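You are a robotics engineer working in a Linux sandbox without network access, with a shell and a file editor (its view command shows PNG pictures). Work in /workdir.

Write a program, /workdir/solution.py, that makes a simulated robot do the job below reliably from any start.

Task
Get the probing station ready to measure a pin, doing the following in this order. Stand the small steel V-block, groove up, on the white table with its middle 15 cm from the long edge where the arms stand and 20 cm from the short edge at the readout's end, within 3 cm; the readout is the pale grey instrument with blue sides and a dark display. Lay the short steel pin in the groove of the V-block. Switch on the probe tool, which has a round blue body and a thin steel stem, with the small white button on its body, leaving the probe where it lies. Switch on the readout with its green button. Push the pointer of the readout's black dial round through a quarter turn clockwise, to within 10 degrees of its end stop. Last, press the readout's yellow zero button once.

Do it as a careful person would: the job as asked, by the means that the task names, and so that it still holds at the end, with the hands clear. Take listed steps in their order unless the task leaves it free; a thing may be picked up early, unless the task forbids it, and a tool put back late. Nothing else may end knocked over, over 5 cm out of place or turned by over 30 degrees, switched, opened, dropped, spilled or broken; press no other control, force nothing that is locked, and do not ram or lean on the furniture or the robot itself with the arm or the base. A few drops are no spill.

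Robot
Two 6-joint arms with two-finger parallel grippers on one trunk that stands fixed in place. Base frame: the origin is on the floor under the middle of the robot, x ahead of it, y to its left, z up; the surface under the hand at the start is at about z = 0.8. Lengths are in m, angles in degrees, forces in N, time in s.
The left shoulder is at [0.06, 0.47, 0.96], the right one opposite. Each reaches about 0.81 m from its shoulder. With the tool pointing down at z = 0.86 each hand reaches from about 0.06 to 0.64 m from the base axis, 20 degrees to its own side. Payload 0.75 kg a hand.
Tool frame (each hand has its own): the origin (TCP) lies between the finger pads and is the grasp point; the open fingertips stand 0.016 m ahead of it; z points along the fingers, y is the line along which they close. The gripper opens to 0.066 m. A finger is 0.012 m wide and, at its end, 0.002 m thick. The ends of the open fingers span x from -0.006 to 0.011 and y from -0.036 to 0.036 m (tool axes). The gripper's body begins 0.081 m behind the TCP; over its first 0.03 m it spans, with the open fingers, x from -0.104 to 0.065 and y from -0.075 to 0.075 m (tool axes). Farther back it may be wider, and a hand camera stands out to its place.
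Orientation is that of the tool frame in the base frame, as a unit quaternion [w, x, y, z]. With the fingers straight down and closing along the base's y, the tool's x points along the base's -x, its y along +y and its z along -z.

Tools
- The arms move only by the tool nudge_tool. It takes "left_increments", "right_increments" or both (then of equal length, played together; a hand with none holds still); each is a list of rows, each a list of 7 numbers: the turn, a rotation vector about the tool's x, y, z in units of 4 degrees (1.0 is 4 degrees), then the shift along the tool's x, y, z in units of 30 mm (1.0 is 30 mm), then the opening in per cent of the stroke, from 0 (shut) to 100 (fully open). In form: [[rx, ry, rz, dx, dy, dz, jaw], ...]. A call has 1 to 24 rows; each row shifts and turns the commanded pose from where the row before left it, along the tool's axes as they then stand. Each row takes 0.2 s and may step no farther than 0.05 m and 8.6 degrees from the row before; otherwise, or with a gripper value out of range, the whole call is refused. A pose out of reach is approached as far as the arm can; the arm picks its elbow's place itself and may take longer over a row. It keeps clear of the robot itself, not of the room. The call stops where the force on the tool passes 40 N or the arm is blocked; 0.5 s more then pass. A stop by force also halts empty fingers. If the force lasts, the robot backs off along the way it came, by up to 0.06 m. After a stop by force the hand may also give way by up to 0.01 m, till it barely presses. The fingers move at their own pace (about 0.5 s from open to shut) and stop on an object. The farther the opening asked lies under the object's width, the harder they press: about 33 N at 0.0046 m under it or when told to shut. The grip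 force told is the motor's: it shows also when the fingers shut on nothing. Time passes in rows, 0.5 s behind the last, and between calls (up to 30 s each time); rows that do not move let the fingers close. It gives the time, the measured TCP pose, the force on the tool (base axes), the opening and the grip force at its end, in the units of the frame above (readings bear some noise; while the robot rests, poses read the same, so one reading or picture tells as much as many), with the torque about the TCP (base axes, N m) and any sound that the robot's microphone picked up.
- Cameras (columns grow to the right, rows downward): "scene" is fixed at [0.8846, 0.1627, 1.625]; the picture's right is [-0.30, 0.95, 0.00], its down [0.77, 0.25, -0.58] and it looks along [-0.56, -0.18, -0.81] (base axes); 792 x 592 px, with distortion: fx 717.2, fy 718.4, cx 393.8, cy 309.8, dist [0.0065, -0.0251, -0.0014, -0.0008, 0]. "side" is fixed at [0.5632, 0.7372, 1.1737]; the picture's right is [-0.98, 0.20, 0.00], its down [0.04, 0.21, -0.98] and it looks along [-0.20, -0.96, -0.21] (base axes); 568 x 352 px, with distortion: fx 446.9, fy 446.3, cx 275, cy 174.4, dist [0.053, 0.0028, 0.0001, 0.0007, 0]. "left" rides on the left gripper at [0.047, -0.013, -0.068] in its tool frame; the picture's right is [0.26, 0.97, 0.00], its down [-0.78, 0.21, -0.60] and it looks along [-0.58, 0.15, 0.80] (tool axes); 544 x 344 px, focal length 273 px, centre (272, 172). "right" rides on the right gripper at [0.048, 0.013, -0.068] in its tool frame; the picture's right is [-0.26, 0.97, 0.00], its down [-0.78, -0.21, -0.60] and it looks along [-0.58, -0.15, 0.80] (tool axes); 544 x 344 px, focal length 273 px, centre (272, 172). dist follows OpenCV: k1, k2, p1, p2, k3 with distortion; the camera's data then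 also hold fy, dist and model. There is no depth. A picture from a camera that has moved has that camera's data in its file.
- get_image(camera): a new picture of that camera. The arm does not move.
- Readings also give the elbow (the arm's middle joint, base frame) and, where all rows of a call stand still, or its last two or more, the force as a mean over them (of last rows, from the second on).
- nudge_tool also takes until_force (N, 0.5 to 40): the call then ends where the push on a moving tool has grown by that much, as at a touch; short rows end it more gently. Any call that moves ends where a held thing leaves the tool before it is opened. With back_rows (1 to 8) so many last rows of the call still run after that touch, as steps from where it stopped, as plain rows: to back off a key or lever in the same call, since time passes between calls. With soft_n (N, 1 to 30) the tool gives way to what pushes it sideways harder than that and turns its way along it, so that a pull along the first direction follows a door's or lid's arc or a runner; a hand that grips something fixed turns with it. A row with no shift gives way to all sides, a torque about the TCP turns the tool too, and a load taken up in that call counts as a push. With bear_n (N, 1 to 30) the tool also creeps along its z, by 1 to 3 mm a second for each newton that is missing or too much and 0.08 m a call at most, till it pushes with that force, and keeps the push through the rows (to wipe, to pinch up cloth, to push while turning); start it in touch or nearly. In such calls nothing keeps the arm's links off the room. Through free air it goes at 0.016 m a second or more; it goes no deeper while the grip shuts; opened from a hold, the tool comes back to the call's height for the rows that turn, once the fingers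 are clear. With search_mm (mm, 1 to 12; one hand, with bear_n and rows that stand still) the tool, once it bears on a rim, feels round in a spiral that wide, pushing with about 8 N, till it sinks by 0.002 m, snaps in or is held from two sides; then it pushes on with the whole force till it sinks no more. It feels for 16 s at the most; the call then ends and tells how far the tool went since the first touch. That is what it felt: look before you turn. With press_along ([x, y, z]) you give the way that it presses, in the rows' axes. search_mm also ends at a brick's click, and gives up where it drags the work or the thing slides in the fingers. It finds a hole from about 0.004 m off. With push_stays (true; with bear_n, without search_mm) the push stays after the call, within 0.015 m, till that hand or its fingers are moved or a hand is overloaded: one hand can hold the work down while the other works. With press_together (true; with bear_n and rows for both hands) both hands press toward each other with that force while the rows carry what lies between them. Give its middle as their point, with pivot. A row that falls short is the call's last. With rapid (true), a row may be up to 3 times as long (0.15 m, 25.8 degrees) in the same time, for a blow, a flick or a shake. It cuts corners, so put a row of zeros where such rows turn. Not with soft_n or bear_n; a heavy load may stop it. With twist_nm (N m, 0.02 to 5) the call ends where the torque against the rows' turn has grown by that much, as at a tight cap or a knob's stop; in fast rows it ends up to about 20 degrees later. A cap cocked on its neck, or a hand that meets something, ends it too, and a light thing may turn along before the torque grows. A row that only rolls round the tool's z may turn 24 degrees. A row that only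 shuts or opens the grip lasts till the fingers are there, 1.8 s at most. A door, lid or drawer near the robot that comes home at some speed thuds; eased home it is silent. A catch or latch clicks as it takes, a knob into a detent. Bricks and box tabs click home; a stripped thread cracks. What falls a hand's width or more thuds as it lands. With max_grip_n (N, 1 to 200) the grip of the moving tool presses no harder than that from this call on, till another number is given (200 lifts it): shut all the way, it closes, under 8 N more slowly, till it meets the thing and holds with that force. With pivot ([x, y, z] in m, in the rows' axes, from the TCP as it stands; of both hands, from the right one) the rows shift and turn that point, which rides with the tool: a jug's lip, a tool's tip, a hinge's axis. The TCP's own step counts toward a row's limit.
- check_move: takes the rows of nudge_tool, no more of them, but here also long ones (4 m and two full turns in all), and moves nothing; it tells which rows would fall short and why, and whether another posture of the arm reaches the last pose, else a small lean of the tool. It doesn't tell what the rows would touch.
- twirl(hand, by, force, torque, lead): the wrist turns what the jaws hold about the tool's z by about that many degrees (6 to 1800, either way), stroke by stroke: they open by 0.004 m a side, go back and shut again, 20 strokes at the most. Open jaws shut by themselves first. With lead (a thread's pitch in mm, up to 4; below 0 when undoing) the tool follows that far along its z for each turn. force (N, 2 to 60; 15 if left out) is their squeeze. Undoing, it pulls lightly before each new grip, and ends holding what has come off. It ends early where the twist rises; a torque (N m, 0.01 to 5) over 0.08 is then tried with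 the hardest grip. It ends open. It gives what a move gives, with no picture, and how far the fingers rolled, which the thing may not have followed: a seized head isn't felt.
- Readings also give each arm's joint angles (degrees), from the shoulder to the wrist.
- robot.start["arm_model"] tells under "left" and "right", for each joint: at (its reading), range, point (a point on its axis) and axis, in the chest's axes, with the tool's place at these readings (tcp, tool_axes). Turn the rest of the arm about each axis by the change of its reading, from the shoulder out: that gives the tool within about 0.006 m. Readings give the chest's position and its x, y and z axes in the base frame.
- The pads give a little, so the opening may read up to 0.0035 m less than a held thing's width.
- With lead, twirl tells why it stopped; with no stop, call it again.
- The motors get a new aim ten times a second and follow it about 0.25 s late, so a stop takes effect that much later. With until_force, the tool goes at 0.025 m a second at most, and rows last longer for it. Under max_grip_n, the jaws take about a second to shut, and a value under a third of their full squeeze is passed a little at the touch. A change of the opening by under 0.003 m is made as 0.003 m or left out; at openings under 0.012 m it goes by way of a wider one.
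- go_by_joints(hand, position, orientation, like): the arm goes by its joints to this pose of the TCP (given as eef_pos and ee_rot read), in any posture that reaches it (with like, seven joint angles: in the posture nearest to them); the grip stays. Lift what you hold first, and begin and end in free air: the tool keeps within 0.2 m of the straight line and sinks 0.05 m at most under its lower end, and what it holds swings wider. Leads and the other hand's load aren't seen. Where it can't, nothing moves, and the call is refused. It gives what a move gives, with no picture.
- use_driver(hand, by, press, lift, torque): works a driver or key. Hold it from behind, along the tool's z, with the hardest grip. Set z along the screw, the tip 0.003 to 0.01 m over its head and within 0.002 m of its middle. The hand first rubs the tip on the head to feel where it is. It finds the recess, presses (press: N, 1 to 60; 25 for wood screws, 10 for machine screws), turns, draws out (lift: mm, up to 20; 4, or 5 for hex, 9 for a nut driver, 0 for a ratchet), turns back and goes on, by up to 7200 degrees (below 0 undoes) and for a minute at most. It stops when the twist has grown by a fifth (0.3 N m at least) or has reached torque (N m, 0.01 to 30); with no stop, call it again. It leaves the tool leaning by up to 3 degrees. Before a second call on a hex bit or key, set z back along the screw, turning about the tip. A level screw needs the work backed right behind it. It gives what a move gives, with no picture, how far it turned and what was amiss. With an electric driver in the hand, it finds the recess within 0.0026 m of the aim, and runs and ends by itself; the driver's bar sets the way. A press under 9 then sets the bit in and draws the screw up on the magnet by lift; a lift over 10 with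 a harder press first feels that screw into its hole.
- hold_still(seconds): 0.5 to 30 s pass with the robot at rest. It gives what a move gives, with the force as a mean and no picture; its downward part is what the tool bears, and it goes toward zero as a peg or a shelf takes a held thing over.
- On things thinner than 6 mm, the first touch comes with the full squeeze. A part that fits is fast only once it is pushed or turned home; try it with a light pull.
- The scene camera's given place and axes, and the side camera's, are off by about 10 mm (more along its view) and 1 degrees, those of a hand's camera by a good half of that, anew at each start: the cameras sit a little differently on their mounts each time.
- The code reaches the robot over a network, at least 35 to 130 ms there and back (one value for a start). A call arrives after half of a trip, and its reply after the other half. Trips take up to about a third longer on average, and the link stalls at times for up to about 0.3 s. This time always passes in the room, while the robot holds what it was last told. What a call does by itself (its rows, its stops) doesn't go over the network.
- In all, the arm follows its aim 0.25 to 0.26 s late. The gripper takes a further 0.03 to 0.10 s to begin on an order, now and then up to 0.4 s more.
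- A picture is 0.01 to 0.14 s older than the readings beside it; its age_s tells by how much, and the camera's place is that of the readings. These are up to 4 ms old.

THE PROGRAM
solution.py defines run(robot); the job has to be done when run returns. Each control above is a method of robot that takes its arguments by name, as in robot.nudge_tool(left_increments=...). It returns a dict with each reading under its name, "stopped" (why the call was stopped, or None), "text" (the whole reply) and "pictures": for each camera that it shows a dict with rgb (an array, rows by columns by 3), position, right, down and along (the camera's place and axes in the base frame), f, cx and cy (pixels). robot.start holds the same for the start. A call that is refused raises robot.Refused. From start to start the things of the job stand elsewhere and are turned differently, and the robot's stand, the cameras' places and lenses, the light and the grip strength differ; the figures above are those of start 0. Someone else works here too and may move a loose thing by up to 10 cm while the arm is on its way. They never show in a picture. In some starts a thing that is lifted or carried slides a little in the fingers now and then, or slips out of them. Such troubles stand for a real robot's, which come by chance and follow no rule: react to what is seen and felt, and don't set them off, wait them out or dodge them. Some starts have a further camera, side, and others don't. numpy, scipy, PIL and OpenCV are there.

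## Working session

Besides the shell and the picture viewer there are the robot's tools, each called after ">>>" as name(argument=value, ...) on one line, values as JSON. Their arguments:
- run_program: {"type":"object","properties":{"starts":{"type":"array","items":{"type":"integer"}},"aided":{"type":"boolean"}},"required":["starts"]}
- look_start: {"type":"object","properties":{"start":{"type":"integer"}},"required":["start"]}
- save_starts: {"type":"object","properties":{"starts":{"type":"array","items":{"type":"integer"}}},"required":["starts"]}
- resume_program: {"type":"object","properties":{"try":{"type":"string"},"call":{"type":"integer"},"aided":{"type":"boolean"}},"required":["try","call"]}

Start 0 reads:
time: 0.0
left_eef_pos: [0.2901, 0.2037, 1.1565]
left_ee_rot: [-0.003, 0.001, 1.0, 0.004]
left_contact_force: [0.3, -0.7, -0.3]
left_moment: [0.05, 0.04, 0.01]
left_opening: 0.066
left_finger_force: 0.0
left_joint angles: [49.2, 2.1, 0.0, 68.6, 0.0, 109.8, 49.0]
left_elbow: [0.106, 0.4171, 1.2583]
right_eef_pos: [0.2778, -0.0846, 1.1558]
right_ee_rot: [-0.003, 0.0, 1.0, -0.005]
right_contact_force: [-0.4, -0.6, -1.4]
right_moment: [0.02, -0.04, -0.03]
right_opening: 0.066
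right_finger_force: 0.0
right_joint angles: [60.5, 26.6, 0.0, 32.5, 0.0, 121.6, 60.5]
right_elbow: [0.1519, -0.307, 1.201]
chest position: [0.0001, -0.0002, 0.9601]
chest axes: [[1.0, 0.0, 0.0], [0.0, 1.0, 0.0], [0.0, 0.0, 1.0]]
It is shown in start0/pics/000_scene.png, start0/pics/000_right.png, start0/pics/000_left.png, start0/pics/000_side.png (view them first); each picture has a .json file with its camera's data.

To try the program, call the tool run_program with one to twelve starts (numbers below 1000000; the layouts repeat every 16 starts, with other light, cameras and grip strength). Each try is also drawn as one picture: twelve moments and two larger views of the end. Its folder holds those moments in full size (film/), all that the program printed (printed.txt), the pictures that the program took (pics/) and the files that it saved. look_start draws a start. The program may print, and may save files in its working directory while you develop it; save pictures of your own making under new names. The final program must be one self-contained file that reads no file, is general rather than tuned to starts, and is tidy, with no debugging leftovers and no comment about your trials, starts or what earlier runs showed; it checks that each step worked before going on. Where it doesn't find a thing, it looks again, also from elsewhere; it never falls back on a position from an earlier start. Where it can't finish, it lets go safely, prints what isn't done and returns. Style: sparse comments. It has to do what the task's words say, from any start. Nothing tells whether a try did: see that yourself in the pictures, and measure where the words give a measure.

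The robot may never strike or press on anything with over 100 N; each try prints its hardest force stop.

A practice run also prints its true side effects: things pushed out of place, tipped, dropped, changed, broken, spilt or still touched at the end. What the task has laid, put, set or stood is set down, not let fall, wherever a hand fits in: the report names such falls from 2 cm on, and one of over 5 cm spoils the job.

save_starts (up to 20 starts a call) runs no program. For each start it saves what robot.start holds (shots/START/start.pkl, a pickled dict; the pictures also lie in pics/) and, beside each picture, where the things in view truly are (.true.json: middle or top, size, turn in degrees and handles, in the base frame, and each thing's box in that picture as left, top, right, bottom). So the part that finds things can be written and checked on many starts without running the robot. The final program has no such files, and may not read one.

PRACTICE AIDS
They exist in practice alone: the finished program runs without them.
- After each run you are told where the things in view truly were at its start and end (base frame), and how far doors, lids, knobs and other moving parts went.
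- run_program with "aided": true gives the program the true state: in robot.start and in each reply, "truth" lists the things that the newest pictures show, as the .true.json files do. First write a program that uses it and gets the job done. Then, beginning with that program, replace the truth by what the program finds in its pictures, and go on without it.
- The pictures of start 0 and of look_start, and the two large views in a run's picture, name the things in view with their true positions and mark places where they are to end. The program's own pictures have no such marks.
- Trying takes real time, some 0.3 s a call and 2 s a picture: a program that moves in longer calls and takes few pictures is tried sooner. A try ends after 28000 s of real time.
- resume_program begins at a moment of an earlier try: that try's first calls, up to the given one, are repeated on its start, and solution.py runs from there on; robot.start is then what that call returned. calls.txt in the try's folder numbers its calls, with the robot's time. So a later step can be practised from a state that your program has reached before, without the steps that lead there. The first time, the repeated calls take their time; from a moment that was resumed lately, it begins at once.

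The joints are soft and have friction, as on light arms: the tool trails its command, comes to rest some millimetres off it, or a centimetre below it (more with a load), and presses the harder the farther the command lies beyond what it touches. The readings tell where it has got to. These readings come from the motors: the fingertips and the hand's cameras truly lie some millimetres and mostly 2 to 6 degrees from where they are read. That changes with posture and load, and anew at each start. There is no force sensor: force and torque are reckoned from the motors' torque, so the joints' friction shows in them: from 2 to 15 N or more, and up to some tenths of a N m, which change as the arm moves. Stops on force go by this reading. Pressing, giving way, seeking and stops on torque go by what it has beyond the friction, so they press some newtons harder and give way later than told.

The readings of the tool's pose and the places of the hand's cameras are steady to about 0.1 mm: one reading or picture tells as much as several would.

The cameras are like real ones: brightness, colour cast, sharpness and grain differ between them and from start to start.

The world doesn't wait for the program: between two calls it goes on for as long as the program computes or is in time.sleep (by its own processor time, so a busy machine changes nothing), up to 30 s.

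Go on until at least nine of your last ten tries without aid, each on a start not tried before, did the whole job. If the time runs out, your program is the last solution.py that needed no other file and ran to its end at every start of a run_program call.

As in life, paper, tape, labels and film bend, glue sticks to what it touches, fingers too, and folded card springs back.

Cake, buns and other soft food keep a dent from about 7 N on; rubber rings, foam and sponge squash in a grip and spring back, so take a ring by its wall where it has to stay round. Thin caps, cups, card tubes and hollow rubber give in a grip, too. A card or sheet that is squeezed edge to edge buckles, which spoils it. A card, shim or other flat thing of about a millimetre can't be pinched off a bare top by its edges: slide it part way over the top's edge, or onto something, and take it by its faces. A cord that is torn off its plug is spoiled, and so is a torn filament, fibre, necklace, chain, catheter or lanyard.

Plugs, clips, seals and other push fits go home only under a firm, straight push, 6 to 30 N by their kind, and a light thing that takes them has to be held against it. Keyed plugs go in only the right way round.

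```bash
cd /workdir; ls -laR . | head -50; for f in start0/pics/*.json; do echo $f; cat $f; echo; done; nproc; free -g; python3 -V; pip list 2>/dev/null
```

```text
.:
total 16
drwxr-xr-x  4 agent agent 4096 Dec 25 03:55 .
drwxr-xr-x 22 root  root  4096 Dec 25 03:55 ..
drwxr-xr-x  2 agent agent 4096 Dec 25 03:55 pics
drwxr-xr-x  3 agent agent 4096 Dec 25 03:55 start0

./pics:
total 8
drwxr-xr-x 2 agent agent 4096 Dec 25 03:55 .
drwxr-xr-x 4 agent agent 4096 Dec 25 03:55 ..

./start0:
total 12
drwxr-xr-x 3 agent agent 4096 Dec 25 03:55 .
drwxr-xr-x 4 agent agent 4096 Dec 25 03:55 ..
drwxr-xr-x 2 agent agent 4096 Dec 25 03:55 pics

./start0/pics:
total 1516
drwxr-xr-x 2 agent agent   4096 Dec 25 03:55 .
drwxr-xr-x 3 agent agent   4096 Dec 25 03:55 ..
-rw-r--r-- 1 agent agent    198 Jan  1  1970 000_left.json
-rw-r--r-- 1 agent agent 260550 Jan  1  1970 000_left.png
-rw-r--r-- 1 agent agent    201 Jan  1  1970 000_right.json
-rw-r--r-- 1 agent agent 302376 Jan  1  1970 000_right.png
-rw-r--r-- 1 agent agent    274 Jan  1  1970 000_scene.json
-rw-r--r-- 1 agent agent 671519 Jan  1  1970 000_scene.png
-rw-r--r-- 1 agent agent    274 Jan  1  1970 000_side.json
-rw-r--r-- 1 agent agent 288878 Jan  1  1970 000_side.png
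start0/pics/000_left.json
{"position": [0.2434, 0.1906, 1.2246], "right": [-0.2553, 0.9669, 0.0094], "down": [0.7797, 0.2001, 0.5934], "along": [0.5718, 0.1587, -0.8049], "f": 273.2, "cx": 272.0, "cy": 172.0, "age_s": 0.105}
start0/pics/000_right.json
{"position": [0.2308, -0.0711, 1.2245], "right": [0.2553, 0.9668, -0.0121], "down": [0.7795, -0.1983, 0.5943], "along": [0.5721, -0.1612, -0.8042], "f": 273.2, "cx": 272.0, "cy": 172.0, "age_s": 0.083}
start0/pics/000_scene.json
{"position": [0.8846, 0.1627, 1.625], "right": [-0.3033, 0.9529, 0.0], "down": [0.7728, 0.246, -0.585], "along": [-0.5575, -0.1774, -0.811], "f": 717.2, "cx": 393.8, "cy": 309.8, "fy": 718.4, "dist": [0.0065, -0.0251, -0.0014, -0.0008, 0], "model": "radial", "age_s": 0.084}
start0/pics/000_side.json
{"position": [0.5632, 0.7372, 1.1737], "right": [-0.9795, 0.2015, 0.0], "down": [0.0427, 0.2074, -0.9773], "along": [-0.1969, -0.9573, -0.2118], "f": 446.9, "cx": 275.0, "cy": 174.4, "fy": 446.3, "dist": [0.053, 0.0028, 0.0001, 0.0007, 0], "model": "radial", "age_s": 0.081}
2
               total        used        free      shared  buff/cache   available
Mem:               3           0           3           0           0           3
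Swap:              0           0           0
Python 3.13.15
```

View /workdir/start0/pics/000_scene.png

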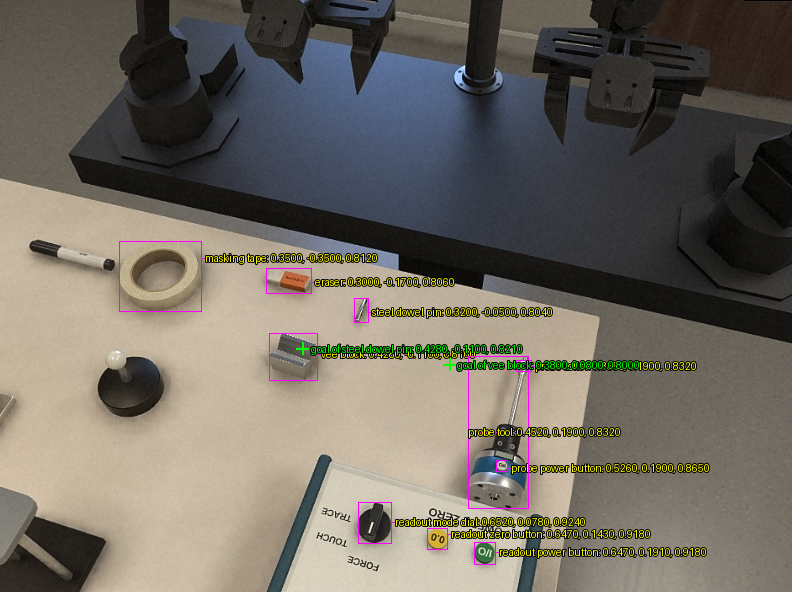

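View /workdir/start0/pics/000_right.png

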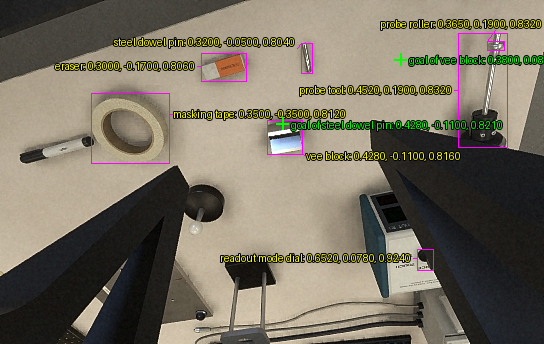

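View /workdir/start0/pics/000_left.png

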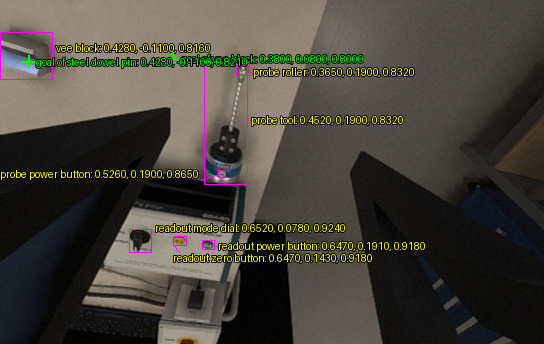

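View /workdir/start0/pics/000_side.png

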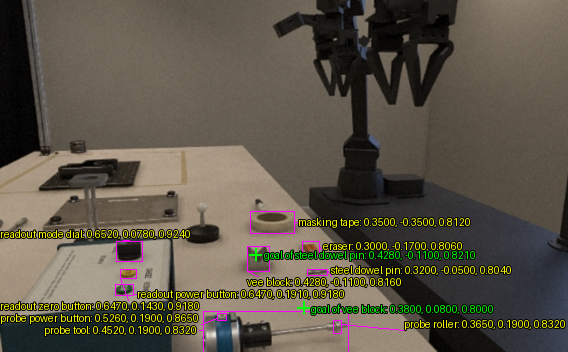

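>>> save_starts(starts=[0,1,2,3,4,5,6,7,8,9,10,11,12,13,14,15])

```text
shots/0: start.pkl, pics/000_scene.true.json, pics/000_right.true.json, pics/000_left.true.json, pics/000_side.true.json
shots/1: start.pkl, pics/000_scene.true.json, pics/000_right.true.json, pics/000_left.true.json, pics/000_side.true.json
shots/2: start.pkl, pics/000_scene.true.json, pics/000_right.true.json, pics/000_left.true.json, pics/000_side.true.json
shots/3: start.pkl, pics/000_scene.true.json, pics/000_right.true.json, pics/000_left.true.json, pics/000_side.true.json
shots/4: start.pkl, pics/000_scene.true.json, pics/000_right.true.json, pics/000_left.true.json, pics/000_side.true.json
shots/5: start.pkl, pics/000_scene.true.json, pics/000_right.true.json, pics/000_left.true.json, pics/000_side.true.json
shots/6: start.pkl, pics/000_scene.true.json, pics/000_right.true.json, pics/000_left.true.json, pics/000_side.true.json
shots/7: start.pkl, pics/000_scene.true.json, pics/000_right.true.json, pics/000_left.true.json, pics/000_side.true.json
shots/8: start.pkl, pics/000_scene.true.json, pics/000_right.true.json, pics/000_left.true.json, pics/000_side.true.json
shots/9: start.pkl, pics/000_scene.true.json, pics/000_right.true.json, pics/000_left.true.json, pics/000_side.true.json
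shots/10: start.pkl, pics/000_scene.true.json, pics/000_right.true.json, pics/000_left.true.json, pics/000_side.true.json
shots/11: start.pkl, pics/000_scene.true.json, pics/000_right.true.json, pics/000_left.true.json, pics/000_side.true.json
shots/12: start.pkl, pics/000_scene.true.json, pics/000_right.true.json, pics/000_left.true.json, pics/000_side.true.json
shots/13: start.pkl, pics/000_scene.true.json, pics/000_right.true.json, pics/000_left.true.json, pics/000_side.true.json
shots/14: start.pkl, pics/000_scene.true.json, pics/000_right.true.json, pics/000_left.true.json, pics/000_side.true.json
shots/15: start.pkl, pics/000_scene.true.json, pics/000_right.true.json, pics/000_left.true.json, pics/000_side.true.json
```

```bash
cd /workdir; python3 -c "
import numpy, scipy, cv2, PIL
print(numpy.__version__, scipy.__version__, cv2.__version__, PIL.__version__)
"; python3 -c "import matplotlib; print(matplotlib.__version__)"; python3 -c "import torch"; python3 -c "import sklearn"; python3 -c "import skimage"; which gcc g++; lscpu | head -20; df -h .
```

```text
2.3.5 1.16.1 4.12.0 12.3.0
Filesystem      Size  Used Avail Use% Mounted on
/dev/vda        252G  1.4G   80G   2% /Traceback (most recent call last):
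  File "<string>", line 1, in <module>
    import matplotlib; print(matplotlib.__version__)
    ^^^^^^^^^^^^^^^^^
ModuleNotFoundError: No module named 'matplotlib'
Traceback (most recent call last):
  File "<string>", line 1, in <module>
    import torch
ModuleNotFoundError: No module named 'torch'
Traceback (most recent call last):
  File "<string>", line 1, in <module>
    import sklearn
ModuleNotFoundError: No module named 'sklearn'
Traceback (most recent call last):
  File "<string>", line 1, in <module>
    import skimage
ModuleNotFoundError: No module named 'skimage'
which: no gcc in (/usr/local/sbin:/usr/local/bin:/usr/sbin:/usr/bin:/sbin:/bin)
which: no g++ in (/usr/local/sbin:/usr/local/bin:/usr/sbin:/usr/bin:/sbin:/bin)
bash: lscpu: command not found
```

```bash
cd /workdir; ls -R shots/0; for f in shots/0/pics/*.true.json; do echo $f; cat $f; echo; done; python3 -c "
import pickle
s=pickle.load(open('shots/0/start.pkl','rb'))
for k,v in s.items():
    if k=='pictures':
        for c,p in v.items(): print(c,{a:(b if a!='rgb' else b.shape) for a,b in p.items()})
    else: print(k,repr(v))
"
```

```text
shots/0:
pics
start.pkl

shots/0/pics:
000_left.json
000_left.png
000_left.true.json
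000_right.json
000_right.png
000_right.true.json
000_scene.json
000_scene.png
000_scene.true.json
000_side.json
000_side.png
000_side.true.json
shots/0/pics/000_left.true.json
{"time_s": 0.0, "things": [{"name": "vee block", "centre": [0.428, -0.11, 0.816], "size": [0.04, 0.05, 0.032], "yaw": 175.0, "tilt": 0, "foot_top_z": [0.8, 0.832], "box": [0, 32, 52, 79]}, {"name": "table readout end", "top": [0.38, -0.08, 0.8], "size": [0.4, 0.22], "yaw": -90.0}, {"name": "steel dowel pin", "centre": [0.32, -0.05, 0.804], "size": [0.008, 0.008, 0.04], "yaw": -90.0, "tilt": 90, "foot_top_z": [0.799, 0.808]}, {"name": "probe power button", "centre": [0.526, 0.19, 0.865], "handles": [[0.526, 0.19, 0.867]], "moves": "slides", "axis": [0.0, 0.0, -1.0], "now": -0.0, "shut_open": [0.0, 0.002], "box": [218, 170, 225, 177]}, {"name": "readout power button", "centre": [0.647, 0.191, 0.918], "handles": [[0.647, 0.191, 0.92]], "moves": "slides", "axis": [0.0, 0.0, -1.0], "now": -0.0, "shut_open": [0.0, 0.002], "box": [202, 240, 214, 249]}, {"name": "readout mode dial", "centre": [0.652, 0.078, 0.924], "handles": [[0.652, 0.078, 0.929]], "moves": "turns", "axis": [0.0, 0.0, -1.0], "pivot": [0.652, 0.078, 0.915], "now": 0.0, "shut_open": [0.0, 90.0], "box": [129, 229, 151, 252]}, {"name": "readout zero button", "centre": [0.647, 0.143, 0.918], "handles": [[0.647, 0.143, 0.92]], "moves": "slides", "axis": [0.0, 0.0, -1.0], "now": -0.0, "shut_open": [0.0, 0.002], "box": [173, 236, 186, 245]}, {"name": "probe roller", "centre": [0.365, 0.19, 0.832], "moves": "turns", "axis": [1.0, 0.0, 0.0], "pivot": [0.365, 0.19, 0.832], "now": -0.0, "shut_open": [0.0, 360.0], "box": [236, 66, 249, 75]}, {"name": "eraser", "centre": [0.3, -0.17, 0.806], "size": [0.062, 0.022, 0.012], "yaw": -90.0, "tilt": 0, "foot_top_z":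 [0.8, 0.812]}, {"name": "probe tool", "centre": [0.452, 0.19, 0.832], "size": [0.063, 0.064, 0.203], "yaw": -90.0, "tilt": 90, "foot_top_z": [0.8, 0.864], "box": [204, 59, 247, 184]}, {"name": "masking tape", "centre": [0.35, -0.35, 0.812], "size": [0.112, 0.112, 0.025], "yaw": -90.0, "tilt": 0, "foot_top_z": [0.8, 0.825]}]}
shots/0/pics/000_right.true.json
{"time_s": 0.0, "things": [{"name": "vee block", "centre": [0.428, -0.11, 0.816], "size": [0.04, 0.05, 0.032], "yaw": 175.0, "tilt": 0, "foot_top_z": [0.8, 0.832], "box": [267, 120, 302, 154]}, {"name": "table readout end", "top": [0.38, -0.08, 0.8], "size": [0.4, 0.22], "yaw": -90.0}, {"name": "steel dowel pin", "centre": [0.32, -0.05, 0.804], "size": [0.008, 0.008, 0.04], "yaw": -90.0, "tilt": 90, "foot_top_z": [0.799, 0.808], "box": [301, 43, 312, 73]}, {"name": "probe power button", "centre": [0.526, 0.19, 0.865], "handles": [[0.526, 0.19, 0.867]], "moves": "slides", "axis": [0.0, 0.0, -1.0], "now": -0.0, "shut_open": [0.0, 0.002]}, {"name": "readout power button", "centre": [0.647, 0.191, 0.918], "handles": [[0.647, 0.191, 0.92]], "moves": "slides", "axis": [0.0, 0.0, -1.0], "now": -0.0, "shut_open": [0.0, 0.002]}, {"name": "readout mode dial", "centre": [0.652, 0.078, 0.924], "handles": [[0.652, 0.078, 0.929]], "moves": "turns", "axis": [0.0, 0.0, -1.0], "pivot": [0.652, 0.078, 0.915], "now": 0.0, "shut_open": [0.0, 90.0], "box": [417, 249, 433, 270]}, {"name": "readout zero button", "centre": [0.647, 0.143, 0.918], "handles": [[0.647, 0.143, 0.92]], "moves": "slides", "axis": [0.0, 0.0, -1.0], "now": -0.0, "shut_open": [0.0, 0.002]}, {"name": "probe roller", "centre": [0.365, 0.19, 0.832], "moves": "turns", "axis": [1.0, 0.0, 0.0], "pivot": [0.365, 0.19, 0.832], "now": -0.0, "shut_open": [0.0, 360.0], "box": [487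, 41, 504, 50]}, {"name": "eraser", "centre": [0.3, -0.17, 0.806], "size": [0.062, 0.022, 0.012], "yaw": -90.0, "tilt": 0, "foot_top_z": [0.8, 0.812], "box": [201, 53, 246, 81]}, {"name": "probe tool", "centre": [0.452, 0.19, 0.832], "size": [0.063, 0.064, 0.203], "yaw": -90.0, "tilt": 90, "foot_top_z": [0.8, 0.864], "box": [458, 33, 507, 147]}, {"name": "masking tape", "centre": [0.35, -0.35, 0.812], "size": [0.112, 0.112, 0.025], "yaw": -90.0, "tilt": 0, "foot_top_z": [0.8, 0.825], "box": [91, 93, 169, 163]}]}
shots/0/pics/000_scene.true.json
{"time_s": 0.0, "things": [{"name": "vee block", "centre": [0.428, -0.11, 0.816], "size": [0.04, 0.05, 0.032], "yaw": 175.0, "tilt": 0, "foot_top_z": [0.8, 0.832], "box": [269, 333, 317, 380]}, {"name": "table readout end", "top": [0.38, -0.08, 0.8], "size": [0.4, 0.22], "yaw": -90.0}, {"name": "steel dowel pin", "centre": [0.32, -0.05, 0.804], "size": [0.008, 0.008, 0.04], "yaw": -90.0, "tilt": 90, "foot_top_z": [0.799, 0.808], "box": [354, 298, 368, 322]}, {"name": "probe power button", "centre": [0.526, 0.19, 0.865], "handles": [[0.526, 0.19, 0.867]], "moves": "slides", "axis": [0.0, 0.0, -1.0], "now": -0.0, "shut_open": [0.0, 0.002], "box": [496, 460, 507, 471]}, {"name": "readout power button", "centre": [0.647, 0.191, 0.918], "handles": [[0.647, 0.191, 0.92]], "moves": "slides", "axis": [0.0, 0.0, -1.0], "now": -0.0, "shut_open": [0.0, 0.002], "box": [474, 542, 495, 564]}, {"name": "readout mode dial", "centre": [0.652, 0.078, 0.924], "handles": [[0.652, 0.078, 0.929]], "moves": "turns", "axis": [0.0, 0.0, -1.0], "pivot": [0.652, 0.078, 0.915], "now": 0.0, "shut_open": [0.0, 90.0], "box": [358, 502, 391, 543]}, {"name": "readout zero button", "centre": [0.647, 0.143, 0.918], "handles": [[0.647, 0.143, 0.92]], "moves": "slides",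 "axis": [0.0, 0.0, -1.0], "now": -0.0, "shut_open": [0.0, 0.002], "box": [427, 528, 447, 549]}, {"name": "probe roller", "centre": [0.365, 0.19, 0.832], "moves": "turns", "axis": [1.0, 0.0, 0.0], "pivot": [0.365, 0.19, 0.832], "now": -0.0, "shut_open": [0.0, 360.0], "box": [516, 360, 531, 371]}, {"name": "eraser", "centre": [0.3, -0.17, 0.806], "size": [0.062, 0.022, 0.012], "yaw": -90.0, "tilt": 0, "foot_top_z": [0.8, 0.812], "box": [266, 268, 311, 293]}, {"name": "probe tool", "centre": [0.452, 0.19, 0.832], "size": [0.063, 0.064, 0.203], "yaw": -90.0, "tilt": 90, "foot_top_z": [0.8, 0.864], "box": [468, 356, 528, 508]}, {"name": "masking tape", "centre": [0.35, -0.35, 0.812], "size": [0.112, 0.112, 0.025], "yaw": -90.0, "tilt": 0, "foot_top_z": [0.8, 0.825], "box": [119, 241, 201, 311]}]}
shots/0/pics/000_side.true.json
{"time_s": 0.0, "things": [{"name": "vee block", "centre": [0.428, -0.11, 0.816], "size": [0.04, 0.05, 0.032], "yaw": 175.0, "tilt": 0, "foot_top_z": [0.8, 0.832], "box": [247, 246, 269, 271]}, {"name": "table readout end", "top": [0.38, -0.08, 0.8], "size": [0.4, 0.22], "yaw": -90.0}, {"name": "steel dowel pin", "centre": [0.32, -0.05, 0.804], "size": [0.008, 0.008, 0.04], "yaw": -90.0, "tilt": 90, "foot_top_z": [0.799, 0.808], "box": [307, 269, 327, 275]}, {"name": "probe power button", "centre": [0.526, 0.19, 0.865], "handles": [[0.526, 0.19, 0.867]], "moves": "slides", "axis": [0.0, 0.0, -1.0], "now": -0.0, "shut_open": [0.0, 0.002], "box": [217, 313, 226, 320]}, {"name": "readout power button", "centre": [0.647, 0.191, 0.918], "handles": [[0.647, 0.191, 0.92]], "moves": "slides", "axis": [0.0, 0.0, -1.0], "now": -0.0, "shut_open": [0.0, 0.002], "box": [115, 284, 133, 295]}, {"name": "readout mode dial", "centre": [0.652, 0.078, 0.924], "handles":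 [[0.652, 0.078, 0.929]], "moves": "turns", "axis": [0.0, 0.0, -1.0], "pivot": [0.652, 0.078, 0.915], "now": 0.0, "shut_open": [0.0, 90.0], "box": [116, 241, 142, 261]}, {"name": "readout zero button", "centre": [0.647, 0.143, 0.918], "handles": [[0.647, 0.143, 0.92]], "moves": "slides", "axis": [0.0, 0.0, -1.0], "now": -0.0, "shut_open": [0.0, 0.002], "box": [120, 269, 136, 278]}, {"name": "probe roller", "centre": [0.365, 0.19, 0.832], "moves": "turns", "axis": [1.0, 0.0, 0.0], "pivot": [0.365, 0.19, 0.832], "now": -0.0, "shut_open": [0.0, 360.0], "box": [333, 320, 341, 333]}, {"name": "eraser", "centre": [0.3, -0.17, 0.806], "size": [0.062, 0.022, 0.012], "yaw": -90.0, "tilt": 0, "foot_top_z": [0.8, 0.812], "box": [302, 241, 319, 255]}, {"name": "probe tool", "centre": [0.452, 0.19, 0.832], "size": [0.063, 0.064, 0.203], "yaw": -90.0, "tilt": 90, "foot_top_z": [0.8, 0.864], "box": [203, 311, 348, 353]}, {"name": "masking tape", "centre": [0.35, -0.35, 0.812], "size": [0.112, 0.112, 0.025], "yaw": -90.0, "tilt": 0, "foot_top_z": [0.8, 0.825], "box": [250, 211, 294, 233]}]}
stopped None
text 'time: 0.0\nleft_eef_pos: [0.2901, 0.2037, 1.1565]\nleft_ee_rot: [-0.003, 0.001, 1.0, 0.004]\nleft_contact_force: [0.3, -0.7, -0.3]\nleft_moment: [0.05, 0.04, 0.01]\nleft_opening: 0.066\nleft_finger_force: 0.0\nleft_joint angles: [49.2, 2.1, 0.0, 68.6, 0.0, 109.8, 49.0]\nleft_elbow: [0.106, 0.4171, 1.2583]\nright_eef_pos: [0.2778, -0.0846, 1.1558]\nright_ee_rot: [-0.003, 0.0, 1.0, -0.005]\nright_contact_force: [-0.4, -0.6, -1.4]\nright_moment: [0.02, -0.04, -0.03]\nright_opening: 0.066\nright_finger_force: 0.0\nright_joint angles: [60.5, 26.6, 0.0, 32.5, 0.0, 121.6, 60.5]\nright_elbow: [0.1519, -0.307, 1.201]\nchest position: [0.0001, -0.0002, 0.9601]\nchest axes: [[1.0, 0.0, 0.0],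 [0.0, 1.0, 0.0], [0.0, 0.0, 1.0]]'
time 0.0
left_eef_pos [0.2901, 0.2037, 1.1565]
left_ee_rot [-0.003, 0.001, 1.0, 0.004]
left_contact_force [0.3, -0.7, -0.3]
left_moment [0.05, 0.04, 0.01]
left_opening 0.066
left_finger_force 0.0
left_joint angles [49.2, 2.1, 0.0, 68.6, 0.0, 109.8, 49.0]
left_elbow [0.106, 0.4171, 1.2583]
right_eef_pos [0.2778, -0.0846, 1.1558]
right_ee_rot [-0.003, 0.0, 1.0, -0.005]
right_contact_force [-0.4, -0.6, -1.4]
right_moment [0.02, -0.04, -0.03]
right_opening 0.066
right_finger_force 0.0
right_joint angles [60.5, 26.6, 0.0, 32.5, 0.0, 121.6, 60.5]
right_elbow [0.1519, -0.307, 1.201]
chest position [0.0001, -0.0002, 0.9601]
chest axes [[1.0, 0.0, 0.0], [0.0, 1.0, 0.0], [0.0, 0.0, 1.0]]
scene {'position': array([0.8846, 0.1627, 1.625 ]), 'right': array([-0.3033,  0.9529,  0.    ]), 'down': array([ 0.7728,  0.246 , -0.585 ]), 'along': array([-0.5575, -0.1774, -0.811 ]), 'f': 717.2, 'cx': 393.8, 'cy': 309.8, 'fy': 718.4, 'dist': array([ 0.0065, -0.0251, -0.0014, -0.0008,  0.    ]), 'model': 'radial', 'age_s': 0.084, 'rgb': (592, 792, 3)}
right {'position': array([ 0.2308, -0.0711,  1.2245]), 'right': array([ 0.2553,  0.9668, -0.0121]), 'down': array([ 0.7795, -0.1983,  0.5943]), 'along': array([ 0.5721, -0.1612, -0.8042]), 'f': 273.2, 'cx': 272.0, 'cy': 172.0, 'age_s': 0.083, 'rgb': (344, 544, 3)}
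left {'position': array([0.2434, 0.1906, 1.2246]), 'right': array([-0.2553,  0.9669,  0.0094]), 'down': array([0.7797, 0.2001, 0.5934]), 'along': array([ 0.5718,  0.1587, -0.8049]), 'f': 273.2, 'cx': 272.0, 'cy': 172.0, 'age_s': 0.105, 'rgb': (344, 544, 3)}
side {'position': array([0.5632, 0.7372, 1.1737]), 'right': array([-0.9795,  0.2015,  0.    ]), 'down': array([ 0.0427,  0.2074, -0.9773]), 'along': array([-0.1969, -0.9573, -0.2118]), 'f': 446.9, 'cx': 275.0, 'cy': 174.4, 'fy': 446.3, 'dist': array([0.053 , 0.0028, 0.0001, 0.0007, 0.    ]), 'model': 'radial', 'age_s': 0.081, 'rgb': (352, 568, 3)}
arm_model {'left': {'at': [49.17, 2.13, 0.0, 68.64, -0.01, 109.84, 49.04], 'range': [[-175.0, 175.0], [-104.0, 70.0], [0.0, 0.0], [2.0, 178.0], [-175.0, 175.0], [-105.0, 126.0], [-175.0, 175.0]], 'point': [[0.06, 0.47, -0.048], [0.06, 0.47, 0.0], [0.06, 0.47, 0.0], [0.1062, 0.4165, 0.2976], [0.2297, 0.2737, 0.3635], [0.2914, 0.2022, 0.3964], [0.2907, 0.2031, 0.2917]], 'axis': [[0.0, 0.0, -1.0], [0.7566, 0.6539, 0.0], [0.0, 0.0, 0.0], [0.7566, 0.6539, 0.0], [-0.6174, 0.7144, -0.3294], [0.7566, 0.6539, 0.0001], [0.0068, -0.0081, 0.9999]], 'slides': [False, False, False, False, False, False, False], 'tcp': [0.2901, 0.2039, 0.1967], 'tool_axes': [[-1.0, 0.0013, 0.006], [0.0013, 1.0, 0.0081], [-0.006, 0.0081, -0.9999]]}, 'right': {'at': [60.53, 26.63, 0.0, 32.5, 0.0, 121.58, 60.49], 'range': [[-175.0, 175.0], [-104.0, 70.0], [0.0, 0.0], [2.0, 178.0], [-175.0, 175.0], [-105.0, 126.0], [-175.0, 175.0]], 'point': [[0.06, -0.47, -0.0481], [0.06, -0.47, 0.0], [0.06, -0.47, 0.0], [0.1523, -0.3066, 0.2415], [0.2368, -0.1571, 0.3441], [0.279, -0.0824, 0.3954], [0.2784, -0.0835, 0.2907]], 'axis': [[0.0, 0.0, 1.0], [-0.8706, 0.4919, 0.0], [0.0, 0.0, 0.0], [-0.8706, 0.4919, 0.0], [0.4222, 0.7473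, 0.513], [-0.8706, 0.4919, 0.0], [-0.0061, -0.0108, -0.9999]], 'slides': [False, False, False, False, False, False, False], 'tcp': [0.2779, -0.0845, 0.1957], 'tool_axes': [[-1.0, 0.0001, 0.0053], [0.0001, 0.9999, -0.0108], [-0.0053, -0.0108, -0.9999]]}}
```

```bash
cd /workdir; cat > ov.py <<'E'
import pickle, json, numpy as np, cv2, sys, os
ss=[int(a) for a in sys.argv[1:]] or range(16)
for s in ss:
    st=pickle.load(open(f'shots/{s}/start.pkl','rb'))
    T={}
    for c in st['pictures']:
        for t in json.load(open(f'shots/{s}/pics/000_{c}.true.json'))['things']:
            T[t['name']]=t
    print('---',s,{c:(p['rgb'].shape[:2],p['f']) for c,p in st['pictures'].items()}, st['pictures']['scene']['position'], st['left_eef_pos'], st['right_eef_pos'], st['chest position'])
    for n,t in T.items():
        print('   ',n,t.get('centre',t.get('top')),t.get('size',''),t.get('yaw',''),t.get('tilt',''),t.get('now',''),t.get('handles',''))
E
python3 ov.py
python3 - <<'E'
import cv2,numpy as np
for g in range(4):
    ims=[cv2.resize(cv2.imread(f'/workdir/shots/{s}/pics/000_scene.png'),(792,592)) for s in range(4*g,4*g+4)]
    cv2.imwrite(f'/workdir/pics/sc{g}.png',np.vstack([np.hstack(ims[:2]),np.hstack(ims[2:])]))
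E
```

```text
--- 0 {'scene': ((592, 792), 717.2), 'right': ((344, 544), 273.2), 'left': ((344, 544), 273.2), 'side': ((352, 568), 446.9)} [0.8846 0.1627 1.625 ] [0.2901, 0.2037, 1.1565] [0.2778, -0.0846, 1.1558] [0.0001, -0.0002, 0.9601]
    vee block [0.428, -0.11, 0.816] [0.04, 0.05, 0.032] 175.0 0  
    table readout end [0.38, -0.08, 0.8] [0.4, 0.22] -90.0   
    steel dowel pin [0.32, -0.05, 0.804] [0.008, 0.008, 0.04] -90.0 90  
    probe power button [0.526, 0.19, 0.865]    -0.0 [[0.526, 0.19, 0.867]]
    readout power button [0.647, 0.191, 0.918]    -0.0 [[0.647, 0.191, 0.92]]
    readout mode dial [0.652, 0.078, 0.924]    0.0 [[0.652, 0.078, 0.929]]
    readout zero button [0.647, 0.143, 0.918]    -0.0 [[0.647, 0.143, 0.92]]
    probe roller [0.365, 0.19, 0.832]    -0.0 
    eraser [0.3, -0.17, 0.806] [0.062, 0.022, 0.012] -90.0 0  
    probe tool [0.452, 0.19, 0.832] [0.063, 0.064, 0.203] -90.0 90  
    masking tape [0.35, -0.35, 0.812] [0.112, 0.112, 0.025] -90.0 0  
--- 1 {'scene': ((592, 792), 817.0), 'right': ((344, 544), 273.2), 'left': ((344, 544), 273.2), 'side': ((352, 568), 418.3)} [0.6894 0.5238 1.4509] [0.268, 0.112, 1.156] [0.2792, -0.0786, 1.1559] [-0.0001, -0.0, 0.9601]
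    vee block [0.422, -0.137, 0.816] [0.04, 0.05, 0.032] 45.0 0  
    table readout end [0.38, -0.13, 0.8] [0.4, 0.22] -90.0   
    steel dowel pin [0.32, -0.1, 0.804] [0.008, 0.008, 0.04] -90.0 90  
    probe power button [0.527, 0.14, 0.865]    -0.0 [[0.527, 0.14, 0.867]]
    readout power button [0.647, 0.141, 0.918]    -0.0 [[0.647, 0.141, 0.92]]
    readout mode dial [0.652, 0.028, 0.924]    0.0 [[0.652, 0.028, 0.929]]
    readout zero button [0.647, 0.093, 0.918]    -0.0 [[0.647, 0.093, 0.92]]
    probe roller [0.365, 0.14, 0.832]    -0.0 
    eraser [0.3, -0.22, 0.806] [0.062, 0.022, 0.012] -90.0 0  
    probe tool [0.452, 0.14, 0.832] [0.063, 0.064, 0.203] -90.0 90  
--- 2 {'scene': ((592, 792), 701.1), 'right': ((344, 544), 273.2), 'left': ((344, 544), 273.2), 'side': ((352, 568), 452.4)} [0.7358 0.319  1.6546] [0.2807, 0.2163, 1.1567] [0.28, -0.0763, 1.1557] [0.0, -0.0, 0.9599]
    vee block [0.494, 0.024, 0.816] [0.04, 0.05, 0.032] -4.0 0  
    table readout end [0.38, -0.08, 0.8] [0.4, 0.22] -90.0   
    steel dowel pin [0.32, -0.05, 0.804] [0.008, 0.008, 0.04] -90.0 90  
    probe power button [0.526, 0.19, 0.865]    -0.0 [[0.526, 0.19, 0.867]]
    readout power button [0.647, 0.191, 0.918]    -0.0 [[0.647, 0.191, 0.92]]
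    readout mode dial [0.652, 0.078, 0.924]    0.0 [[0.652, 0.078, 0.929]]
    readout zero button [0.647, 0.143, 0.918]    -0.0 [[0.647, 0.143, 0.92]]
    probe roller [0.365, 0.19, 0.832]    -0.0 
    eraser [0.3, -0.17, 0.806] [0.062, 0.022, 0.012] -90.0 0  
    probe tool [0.452, 0.19, 0.832] [0.063, 0.064, 0.203] -90.0 90  
    masking tape [0.35, -0.35, 0.812] [0.112, 0.112, 0.025] -90.0 0  
--- 3 {'scene': ((592, 792), 736.5), 'right': ((344, 544), 273.2), 'left': ((344, 544), 273.2), 'side': ((352, 568), 438.9)} [ 0.8961 -0.2284  1.6254] [0.2955, 0.1956, 1.1559] [0.2754, -0.0914, 1.1559] [0.0001, -0.0002, 0.9599]
    vee block [0.385, -0.041, 0.816] [0.04, 0.05, 0.032] -91.0 0  
    table readout end [0.38, -0.08, 0.8] [0.4, 0.22] -90.0   
    steel dowel pin [0.32, -0.05, 0.804] [0.008, 0.008, 0.04] -90.0 90  
    probe power button [0.527, 0.19, 0.865]    -0.0 [[0.527, 0.19, 0.867]]
    readout power button [0.647, 0.191, 0.918]    -0.0 [[0.647, 0.191, 0.92]]
    readout mode dial [0.652, 0.078, 0.924]    0.0 [[0.652, 0.078, 0.929]]
    readout zero button [0.647, 0.143, 0.918]    -0.0 [[0.647, 0.143, 0.92]]
    probe roller [0.365, 0.19, 0.832]    -0.0 
    eraser [0.3, -0.17, 0.806] [0.062, 0.022, 0.012] -90.0 0  
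    probe tool [0.452, 0.19, 0.832] [0.063, 0.064, 0.203] -90.0 90  
    masking tape [0.35, -0.35, 0.812] [0.112, 0.112, 0.025] -90.0 0  
--- 4 {'scene': ((592, 792), 760.3), 'right': ((344, 544), 273.2), 'left': ((344, 544), 273.2), 'side': ((352, 568), 469.0)} [0.6755 0.5143 1.5119] [0.2878, 0.2072, 1.1565] [0.3003, -0.47, 1.1583] [0.0, 0.0, 0.9599]
    vee block [0.411, -0.122, 0.816] [0.04, 0.05, 0.032] 148.0 0  
    table readout end [0.38, -0.08, 0.8] [0.4, 0.22] -90.0   
    steel dowel pin [0.32, -0.05, 0.804] [0.008, 0.008, 0.04] -90.0 90  
    probe power button [0.526, 0.19, 0.865]    -0.0 [[0.526, 0.19, 0.867]]
    readout power button [0.647, 0.191, 0.918]    -0.0 [[0.647, 0.191, 0.92]]
    readout mode dial [0.652, 0.078, 0.924]    0.0 [[0.652, 0.078, 0.929]]
    readout zero button [0.647, 0.143, 0.918]    -0.0 [[0.647, 0.143, 0.92]]
    probe roller [0.365, 0.19, 0.832]    -0.0 
    marker pen [0.35, -0.5, 0.809] [0.135, 0.02, 0.018] -90.0 0  
    masking tape [0.35, -0.35, 0.812] [0.112, 0.112, 0.025] -90.0 0  
    probe tool [0.452, 0.19, 0.832] [0.063, 0.064, 0.203] -90.0 90  
    reference ball [0.53, -0.3, 0.844] [0.08, 0.08, 0.088] -90.0 0  
--- 5 {'scene': ((592, 792), 609.8), 'right': ((344, 544), 273.2), 'left': ((344, 544), 273.2), 'side': ((352, 568), 413.2)} [0.9824 0.1591 1.6824] [0.294, 0.1991, 1.157] [0.3006, -0.4701, 1.158] [-0.0001, 0.0, 0.9601]
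    vee block [0.58, 0.054, 0.816] [0.04, 0.05, 0.032] -97.0 0  
    table readout end [0.608, -0.071, 0.8] [0.4, 0.22] -45.0   
    steel dowel pin [0.544, -0.092, 0.804] [0.008, 0.008, 0.04] -45.0 90  
    probe power button [0.521, 0.224, 0.865]    -0.0 [[0.521, 0.224, 0.867]]
    readout power button [0.605, 0.31, 0.918]    -0.0 [[0.605, 0.31, 0.92]]
    readout mode dial [0.689, 0.233, 0.924]    0.0 [[0.689, 0.233, 0.929]]
    readout zero button [0.639, 0.276, 0.918]    -0.0 [[0.639, 0.276, 0.92]]
    probe roller [0.407, 0.11, 0.832]    -0.0 
    probe tool [0.468, 0.171, 0.832] [0.063, 0.064, 0.203] -45.0 90  
--- 6 {'scene': ((592, 792), 795.6), 'right': ((344, 544), 273.2), 'left': ((344, 544), 273.2), 'side': ((352, 568), 407.4)} [ 0.6338 -0.6469  1.6731] [0.2994, 0.1901, 1.1806] [0.3007, -0.4699, 1.1581] [0.0001, 0.0001, 0.96]
    vee block [0.486, -0.088, 0.816] [0.04, 0.05, 0.032] 137.0 0  
    table readout end [0.38, -0.08, 0.8] [0.4, 0.22] -90.0   
    steel dowel pin [0.32, -0.05, 0.804] [0.008, 0.008, 0.04] -90.0 90  
    probe power button [0.526, 0.19, 0.865]    -0.0 [[0.526, 0.19, 0.867]]
    readout power button [0.647, 0.191, 0.918]    -0.0 [[0.647, 0.191, 0.92]]
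    readout mode dial [0.652, 0.078, 0.924]    0.0 [[0.652, 0.078, 0.929]]
    readout zero button [0.647, 0.143, 0.918]    -0.0 [[0.647, 0.143, 0.92]]
    marker pen [0.35, -0.5, 0.809] [0.135, 0.02, 0.018] -90.0 0  
    probe roller [0.365, 0.19, 0.832]    -0.0 
    masking tape [0.35, -0.35, 0.812] [0.112, 0.112, 0.025] -90.0 0  
    probe tool [0.452, 0.19, 0.832] [0.063, 0.064, 0.203] -90.0 90  
    reference ball [0.53, -0.3, 0.844] [0.08, 0.08, 0.088] -90.0 0  
--- 7 {'scene': ((592, 792), 576.2), 'right': ((344, 544), 273.2), 'left': ((344, 544), 273.2), 'side': ((352, 568), 397.7)} [ 0.9755 -0.2801  1.6893] [0.2722, 0.2271, 1.1571] [0.3009, -0.4698, 1.1586] [-0.0001, -0.0, 0.96]
    vee block [0.647, -0.059, 0.816] [0.04, 0.05, 0.032] -36.0 0  
    table readout end [0.608, -0.071, 0.8] [0.4, 0.22] -45.0   
    steel dowel pin [0.544, -0.092, 0.804] [0.008, 0.008, 0.04] -45.0 90  
    probe power button [0.521, 0.224, 0.865]    -0.0 [[0.521, 0.224, 0.867]]
    readout power button [0.605, 0.31, 0.918]    -0.0 [[0.605, 0.31, 0.92]]
    readout mode dial [0.689, 0.233, 0.924]    0.0 [[0.689, 0.233, 0.929]]
    readout zero button [0.639, 0.276, 0.918]    -0.0 [[0.639, 0.276, 0.92]]
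    probe roller [0.407, 0.11, 0.832]    -0.0 
    probe tool [0.468, 0.171, 0.832] [0.063, 0.064, 0.203] -45.0 90  
--- 8 {'scene': ((592, 792), 817.0), 'right': ((344, 544), 273.2), 'left': ((344, 544), 273.2), 'side': ((352, 568), 422.1)} [ 0.3316 -0.6559  1.71  ] [0.2558, 0.1367, 1.1561] [0.3003, -0.47, 1.158] [-0.0002, -0.0002, 0.9601]
    vee block [0.454, 0.001, 0.816] [0.04, 0.05, 0.032] -144.0 0  
    table readout end [0.38, -0.08, 0.8] [0.4, 0.22] -90.0   
    steel dowel pin [0.32, -0.05, 0.804] [0.008, 0.008, 0.04] -90.0 90  
    probe power button [0.526, 0.19, 0.865]    -0.0 [[0.526, 0.19, 0.867]]
    readout power button [0.647, 0.191, 0.918]    -0.0 [[0.647, 0.191, 0.92]]
    readout mode dial [0.652, 0.078, 0.924]    0.0 [[0.652, 0.078, 0.929]]
    readout zero button [0.647, 0.143, 0.918]    -0.0 [[0.647, 0.143, 0.92]]
    probe roller [0.365, 0.19, 0.832]    -0.0 
    marker pen [0.35, -0.5, 0.809] [0.135, 0.02, 0.018] -90.0 0  
    masking tape [0.35, -0.35, 0.812] [0.112, 0.112, 0.025] -90.0 0  
    probe tool [0.452, 0.19, 0.832] [0.063, 0.064, 0.203] -90.0 90  
    reference ball [0.53, -0.3, 0.844] [0.08, 0.08, 0.088] -90.0 0  
--- 9 {'scene': ((592, 792), 817.0), 'right': ((344, 544), 273.2), 'left': ((344, 544), 273.2), 'side': ((352, 568), 442.0)} [ 0.9728 -0.0085  1.5823] [0.3094, 0.1737, 1.1562] [0.2755, -0.0921, 1.1554] [-0.0, 0.0, 0.9601]
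    vee block [0.498, -0.091, 0.816] [0.04, 0.05, 0.032] 155.0 0  
    table readout end [0.38, -0.08, 0.8] [0.4, 0.22] -90.0   
    steel dowel pin [0.32, -0.05, 0.804] [0.008, 0.008, 0.04] -90.0 90  
    probe power button [0.527, 0.19, 0.865]    -0.0 [[0.527, 0.19, 0.867]]
    readout power button [0.647, 0.191, 0.918]    -0.0 [[0.647, 0.191, 0.92]]
    readout mode dial [0.652, 0.078, 0.924]    0.0 [[0.652, 0.078, 0.929]]
    readout zero button [0.647, 0.143, 0.918]    -0.0 [[0.647, 0.143, 0.92]]
    probe roller [0.365, 0.19, 0.832]    -0.0 
    eraser [0.3, -0.17, 0.806] [0.062, 0.022, 0.012] -90.0 0  
    probe tool [0.452, 0.19, 0.832] [0.063, 0.064, 0.203] -90.0 90  
    masking tape [0.35, -0.35, 0.812] [0.112, 0.112, 0.025] -90.0 0  
--- 10 {'scene': ((592, 792), 817.0), 'right': ((344, 544), 273.2), 'left': ((344, 544), 273.2), 'side': ((352, 568), 424.8)} [ 1.1461 -0.2462  2.0189] [0.2739, 0.2255, 1.1562] [0.3005, -0.4702, 1.1581] [0.0001, -0.0001, 0.9599]
    vee block [0.429, -0.053, 0.816] [0.04, 0.05, 0.032] -85.0 0  
    table readout end [0.43, -0.03, 0.8] [0.4, 0.22] -90.0   
    steel dowel pin [0.37, 0.0, 0.804] [0.008, 0.008, 0.04] -90.0 90  
    probe power button [0.576, 0.24, 0.865]    -0.0 [[0.576, 0.24, 0.867]]
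    readout power button [0.697, 0.241, 0.918]    -0.0 [[0.697, 0.241, 0.92]]
    readout mode dial [0.702, 0.128, 0.924]    0.0 [[0.702, 0.128, 0.929]]
    readout zero button [0.697, 0.193, 0.918]    -0.0 [[0.697, 0.193, 0.92]]
    probe roller [0.415, 0.24, 0.832]    -0.0 
    marker pen [0.4, -0.45, 0.809] [0.135, 0.02, 0.018] -90.0 0  
    masking tape [0.4, -0.3, 0.812] [0.112, 0.112, 0.025] -90.0 0  
    probe tool [0.502, 0.24, 0.832] [0.063, 0.064, 0.203] -90.0 90  
--- 11 {'scene': ((592, 792), 722.7), 'right': ((344, 544), 273.2), 'left': ((344, 544), 273.2), 'side': ((352, 568), 438.6)} [ 0.9366 -0.1011  1.6893] [0.3019, 0.1861, 1.1565] [0.3008, -0.4698, 1.1584] [-0.0001, -0.0001, 0.9601]
    vee block [0.476, -0.017, 0.816] [0.04, 0.05, 0.032] 15.0 0  
    table readout end [0.38, -0.08, 0.8] [0.4, 0.22] -90.0   
    steel dowel pin [0.32, -0.05, 0.804] [0.008, 0.008, 0.04] -90.0 90  
    probe power button [0.526, 0.19, 0.865]    -0.0 [[0.526, 0.19, 0.867]]
    readout power button [0.647, 0.191, 0.918]    -0.0 [[0.647, 0.191, 0.92]]
    readout mode dial [0.652, 0.078, 0.924]    0.0 [[0.652, 0.078, 0.929]]
    readout zero button [0.647, 0.143, 0.918]    -0.0 [[0.647, 0.143, 0.92]]
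    probe roller [0.365, 0.19, 0.832]    -0.0 
    marker pen [0.35, -0.5, 0.809] [0.135, 0.02, 0.018] -90.0 0  
    masking tape [0.35, -0.35, 0.812] [0.112, 0.112, 0.025] -90.0 0  
    probe tool [0.452, 0.19, 0.832] [0.063, 0.064, 0.203] -90.0 90  
    reference ball [0.53, -0.3, 0.844] [0.08, 0.08, 0.088] -90.0 0  
--- 12 {'scene': ((592, 792), 752.6), 'right': ((344, 544), 273.2), 'left': ((344, 544), 273.2), 'side': ((352, 568), 406.5)} [ 0.7568 -0.7906  1.4912] [0.3103, 0.1717, 1.156] [0.3009, -0.4697, 1.1581] [0.0, 0.0001, 0.96]
    vee block [0.522, -0.111, 0.816] [0.04, 0.05, 0.032] 136.0 0  
    table readout end [0.43, -0.03, 0.8] [0.4, 0.22] -90.0   
    steel dowel pin [0.37, 0.0, 0.804] [0.008, 0.008, 0.04] -90.0 90  
    probe power button [0.576, 0.24, 0.865]    -0.0 [[0.576, 0.24, 0.867]]
    readout power button [0.697, 0.241, 0.918]    -0.0 [[0.697, 0.241, 0.92]]
    readout mode dial [0.702, 0.128, 0.924]    0.0 [[0.702, 0.128, 0.929]]
    readout zero button [0.697, 0.193, 0.918]    -0.0 [[0.697, 0.193, 0.92]]
    probe roller [0.415, 0.24, 0.832]    -0.0 
    marker pen [0.4, -0.45, 0.809] [0.135, 0.02, 0.018] -90.0 0  
    masking tape [0.4, -0.3, 0.812] [0.112, 0.112, 0.025] -90.0 0  
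    probe tool [0.502, 0.24, 0.832] [0.063, 0.064, 0.203] -90.0 90  
--- 13 {'scene': ((592, 792), 634.6), 'right': ((344, 544), 273.2), 'left': ((344, 544), 273.2), 'side': ((352, 568), 453.1)} [0.9184 0.4404 1.4593] [0.2826, 0.2139, 1.1562] [0.3004, -0.4706, 1.1588] [0.0, 0.0, 0.96]
    vee block [0.437, -0.112, 0.816] [0.04, 0.05, 0.032] -113.0 0  
    table readout end [0.38, -0.03, 0.8] [0.4, 0.22] -90.0   
    steel dowel pin [0.32, 0.0, 0.804] [0.008, 0.008, 0.04] -90.0 90  
    probe power button [0.526, 0.24, 0.865]    -0.0 [[0.526, 0.24, 0.867]]
    readout power button [0.647, 0.241, 0.918]    -0.0 [[0.647, 0.241, 0.92]]
    readout mode dial [0.652, 0.128, 0.924]    0.0 [[0.652, 0.128, 0.929]]
    readout zero button [0.647, 0.193, 0.918]    -0.0 [[0.647, 0.193, 0.92]]
    probe roller [0.365, 0.24, 0.832]    -0.0 
    marker pen [0.35, -0.45, 0.809] [0.135, 0.02, 0.018] -90.0 0  
    masking tape [0.35, -0.3, 0.812] [0.112, 0.112, 0.025] -90.0 0  
    probe tool [0.452, 0.24, 0.832] [0.063, 0.064, 0.203] -90.0 90  
--- 14 {'scene': ((592, 792), 817.0), 'right': ((344, 544), 273.2), 'left': ((344, 544), 273.2), 'side': ((352, 568), 469.0)} [ 1.1911 -0.1057  1.9321] [0.261, 0.1271, 1.1559] [0.3008, -0.4703, 1.1585] [0.0, 0.0, 0.96]
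    vee block [0.46, -0.142, 0.816] [0.04, 0.05, 0.032] 160.0 0  
    table readout end [0.38, -0.08, 0.8] [0.4, 0.22] -90.0   
    steel dowel pin [0.32, -0.05, 0.804] [0.008, 0.008, 0.04] -90.0 90  
    probe power button [0.526, 0.19, 0.865]    -0.0 [[0.526, 0.19, 0.867]]
    readout power button [0.647, 0.191, 0.918]    -0.0 [[0.647, 0.191, 0.92]]
    readout mode dial [0.652, 0.078, 0.924]    0.0 [[0.652, 0.078, 0.929]]
    readout zero button [0.647, 0.143, 0.918]    -0.0 [[0.647, 0.143, 0.92]]
    probe roller [0.365, 0.19, 0.832]    -0.0 
    marker pen [0.35, -0.5, 0.809] [0.135, 0.02, 0.018] -90.0 0  
    masking tape [0.35, -0.35, 0.812] [0.112, 0.112, 0.025] -90.0 0  
    probe tool [0.452, 0.19, 0.832] [0.063, 0.064, 0.203] -90.0 90  
    reference ball [0.53, -0.3, 0.844] [0.08, 0.08, 0.088] -90.0 0  
--- 15 {'scene': ((592, 792), 817.0), 'right': ((344, 544), 273.2), 'left': ((344, 544), 273.2), 'side': ((352, 568), 435.9)} [ 1.0249 -0.1959  1.4959] [0.2911, 0.2027, 1.1572] [0.2783, -0.0829, 1.1555] [0.0, 0.0, 0.9601]
    vee block [0.408, -0.026, 0.816] [0.04, 0.05, 0.032] -132.0 0  
    table readout end [0.38, -0.08, 0.8] [0.4, 0.22] -90.0   
    steel dowel pin [0.32, -0.05, 0.804] [0.008, 0.008, 0.04] -90.0 90  
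    probe power button [0.526, 0.19, 0.865]    -0.0 [[0.526, 0.19, 0.867]]
    readout power button [0.647, 0.191, 0.918]    -0.0 [[0.647, 0.191, 0.92]]
    readout mode dial [0.652, 0.078, 0.924]    0.0 [[0.652, 0.078, 0.929]]
    readout zero button [0.647, 0.143, 0.918]    -0.0 [[0.647, 0.143, 0.92]]
    probe roller [0.365, 0.19, 0.832]    -0.0 
    eraser [0.3, -0.17, 0.806] [0.062, 0.022, 0.012] -90.0 0  
    probe tool [0.452, 0.19, 0.832] [0.063, 0.064, 0.203] -90.0 90  
    masking tape [0.35, -0.35, 0.812] [0.112, 0.112, 0.025] -90.0 0  
```

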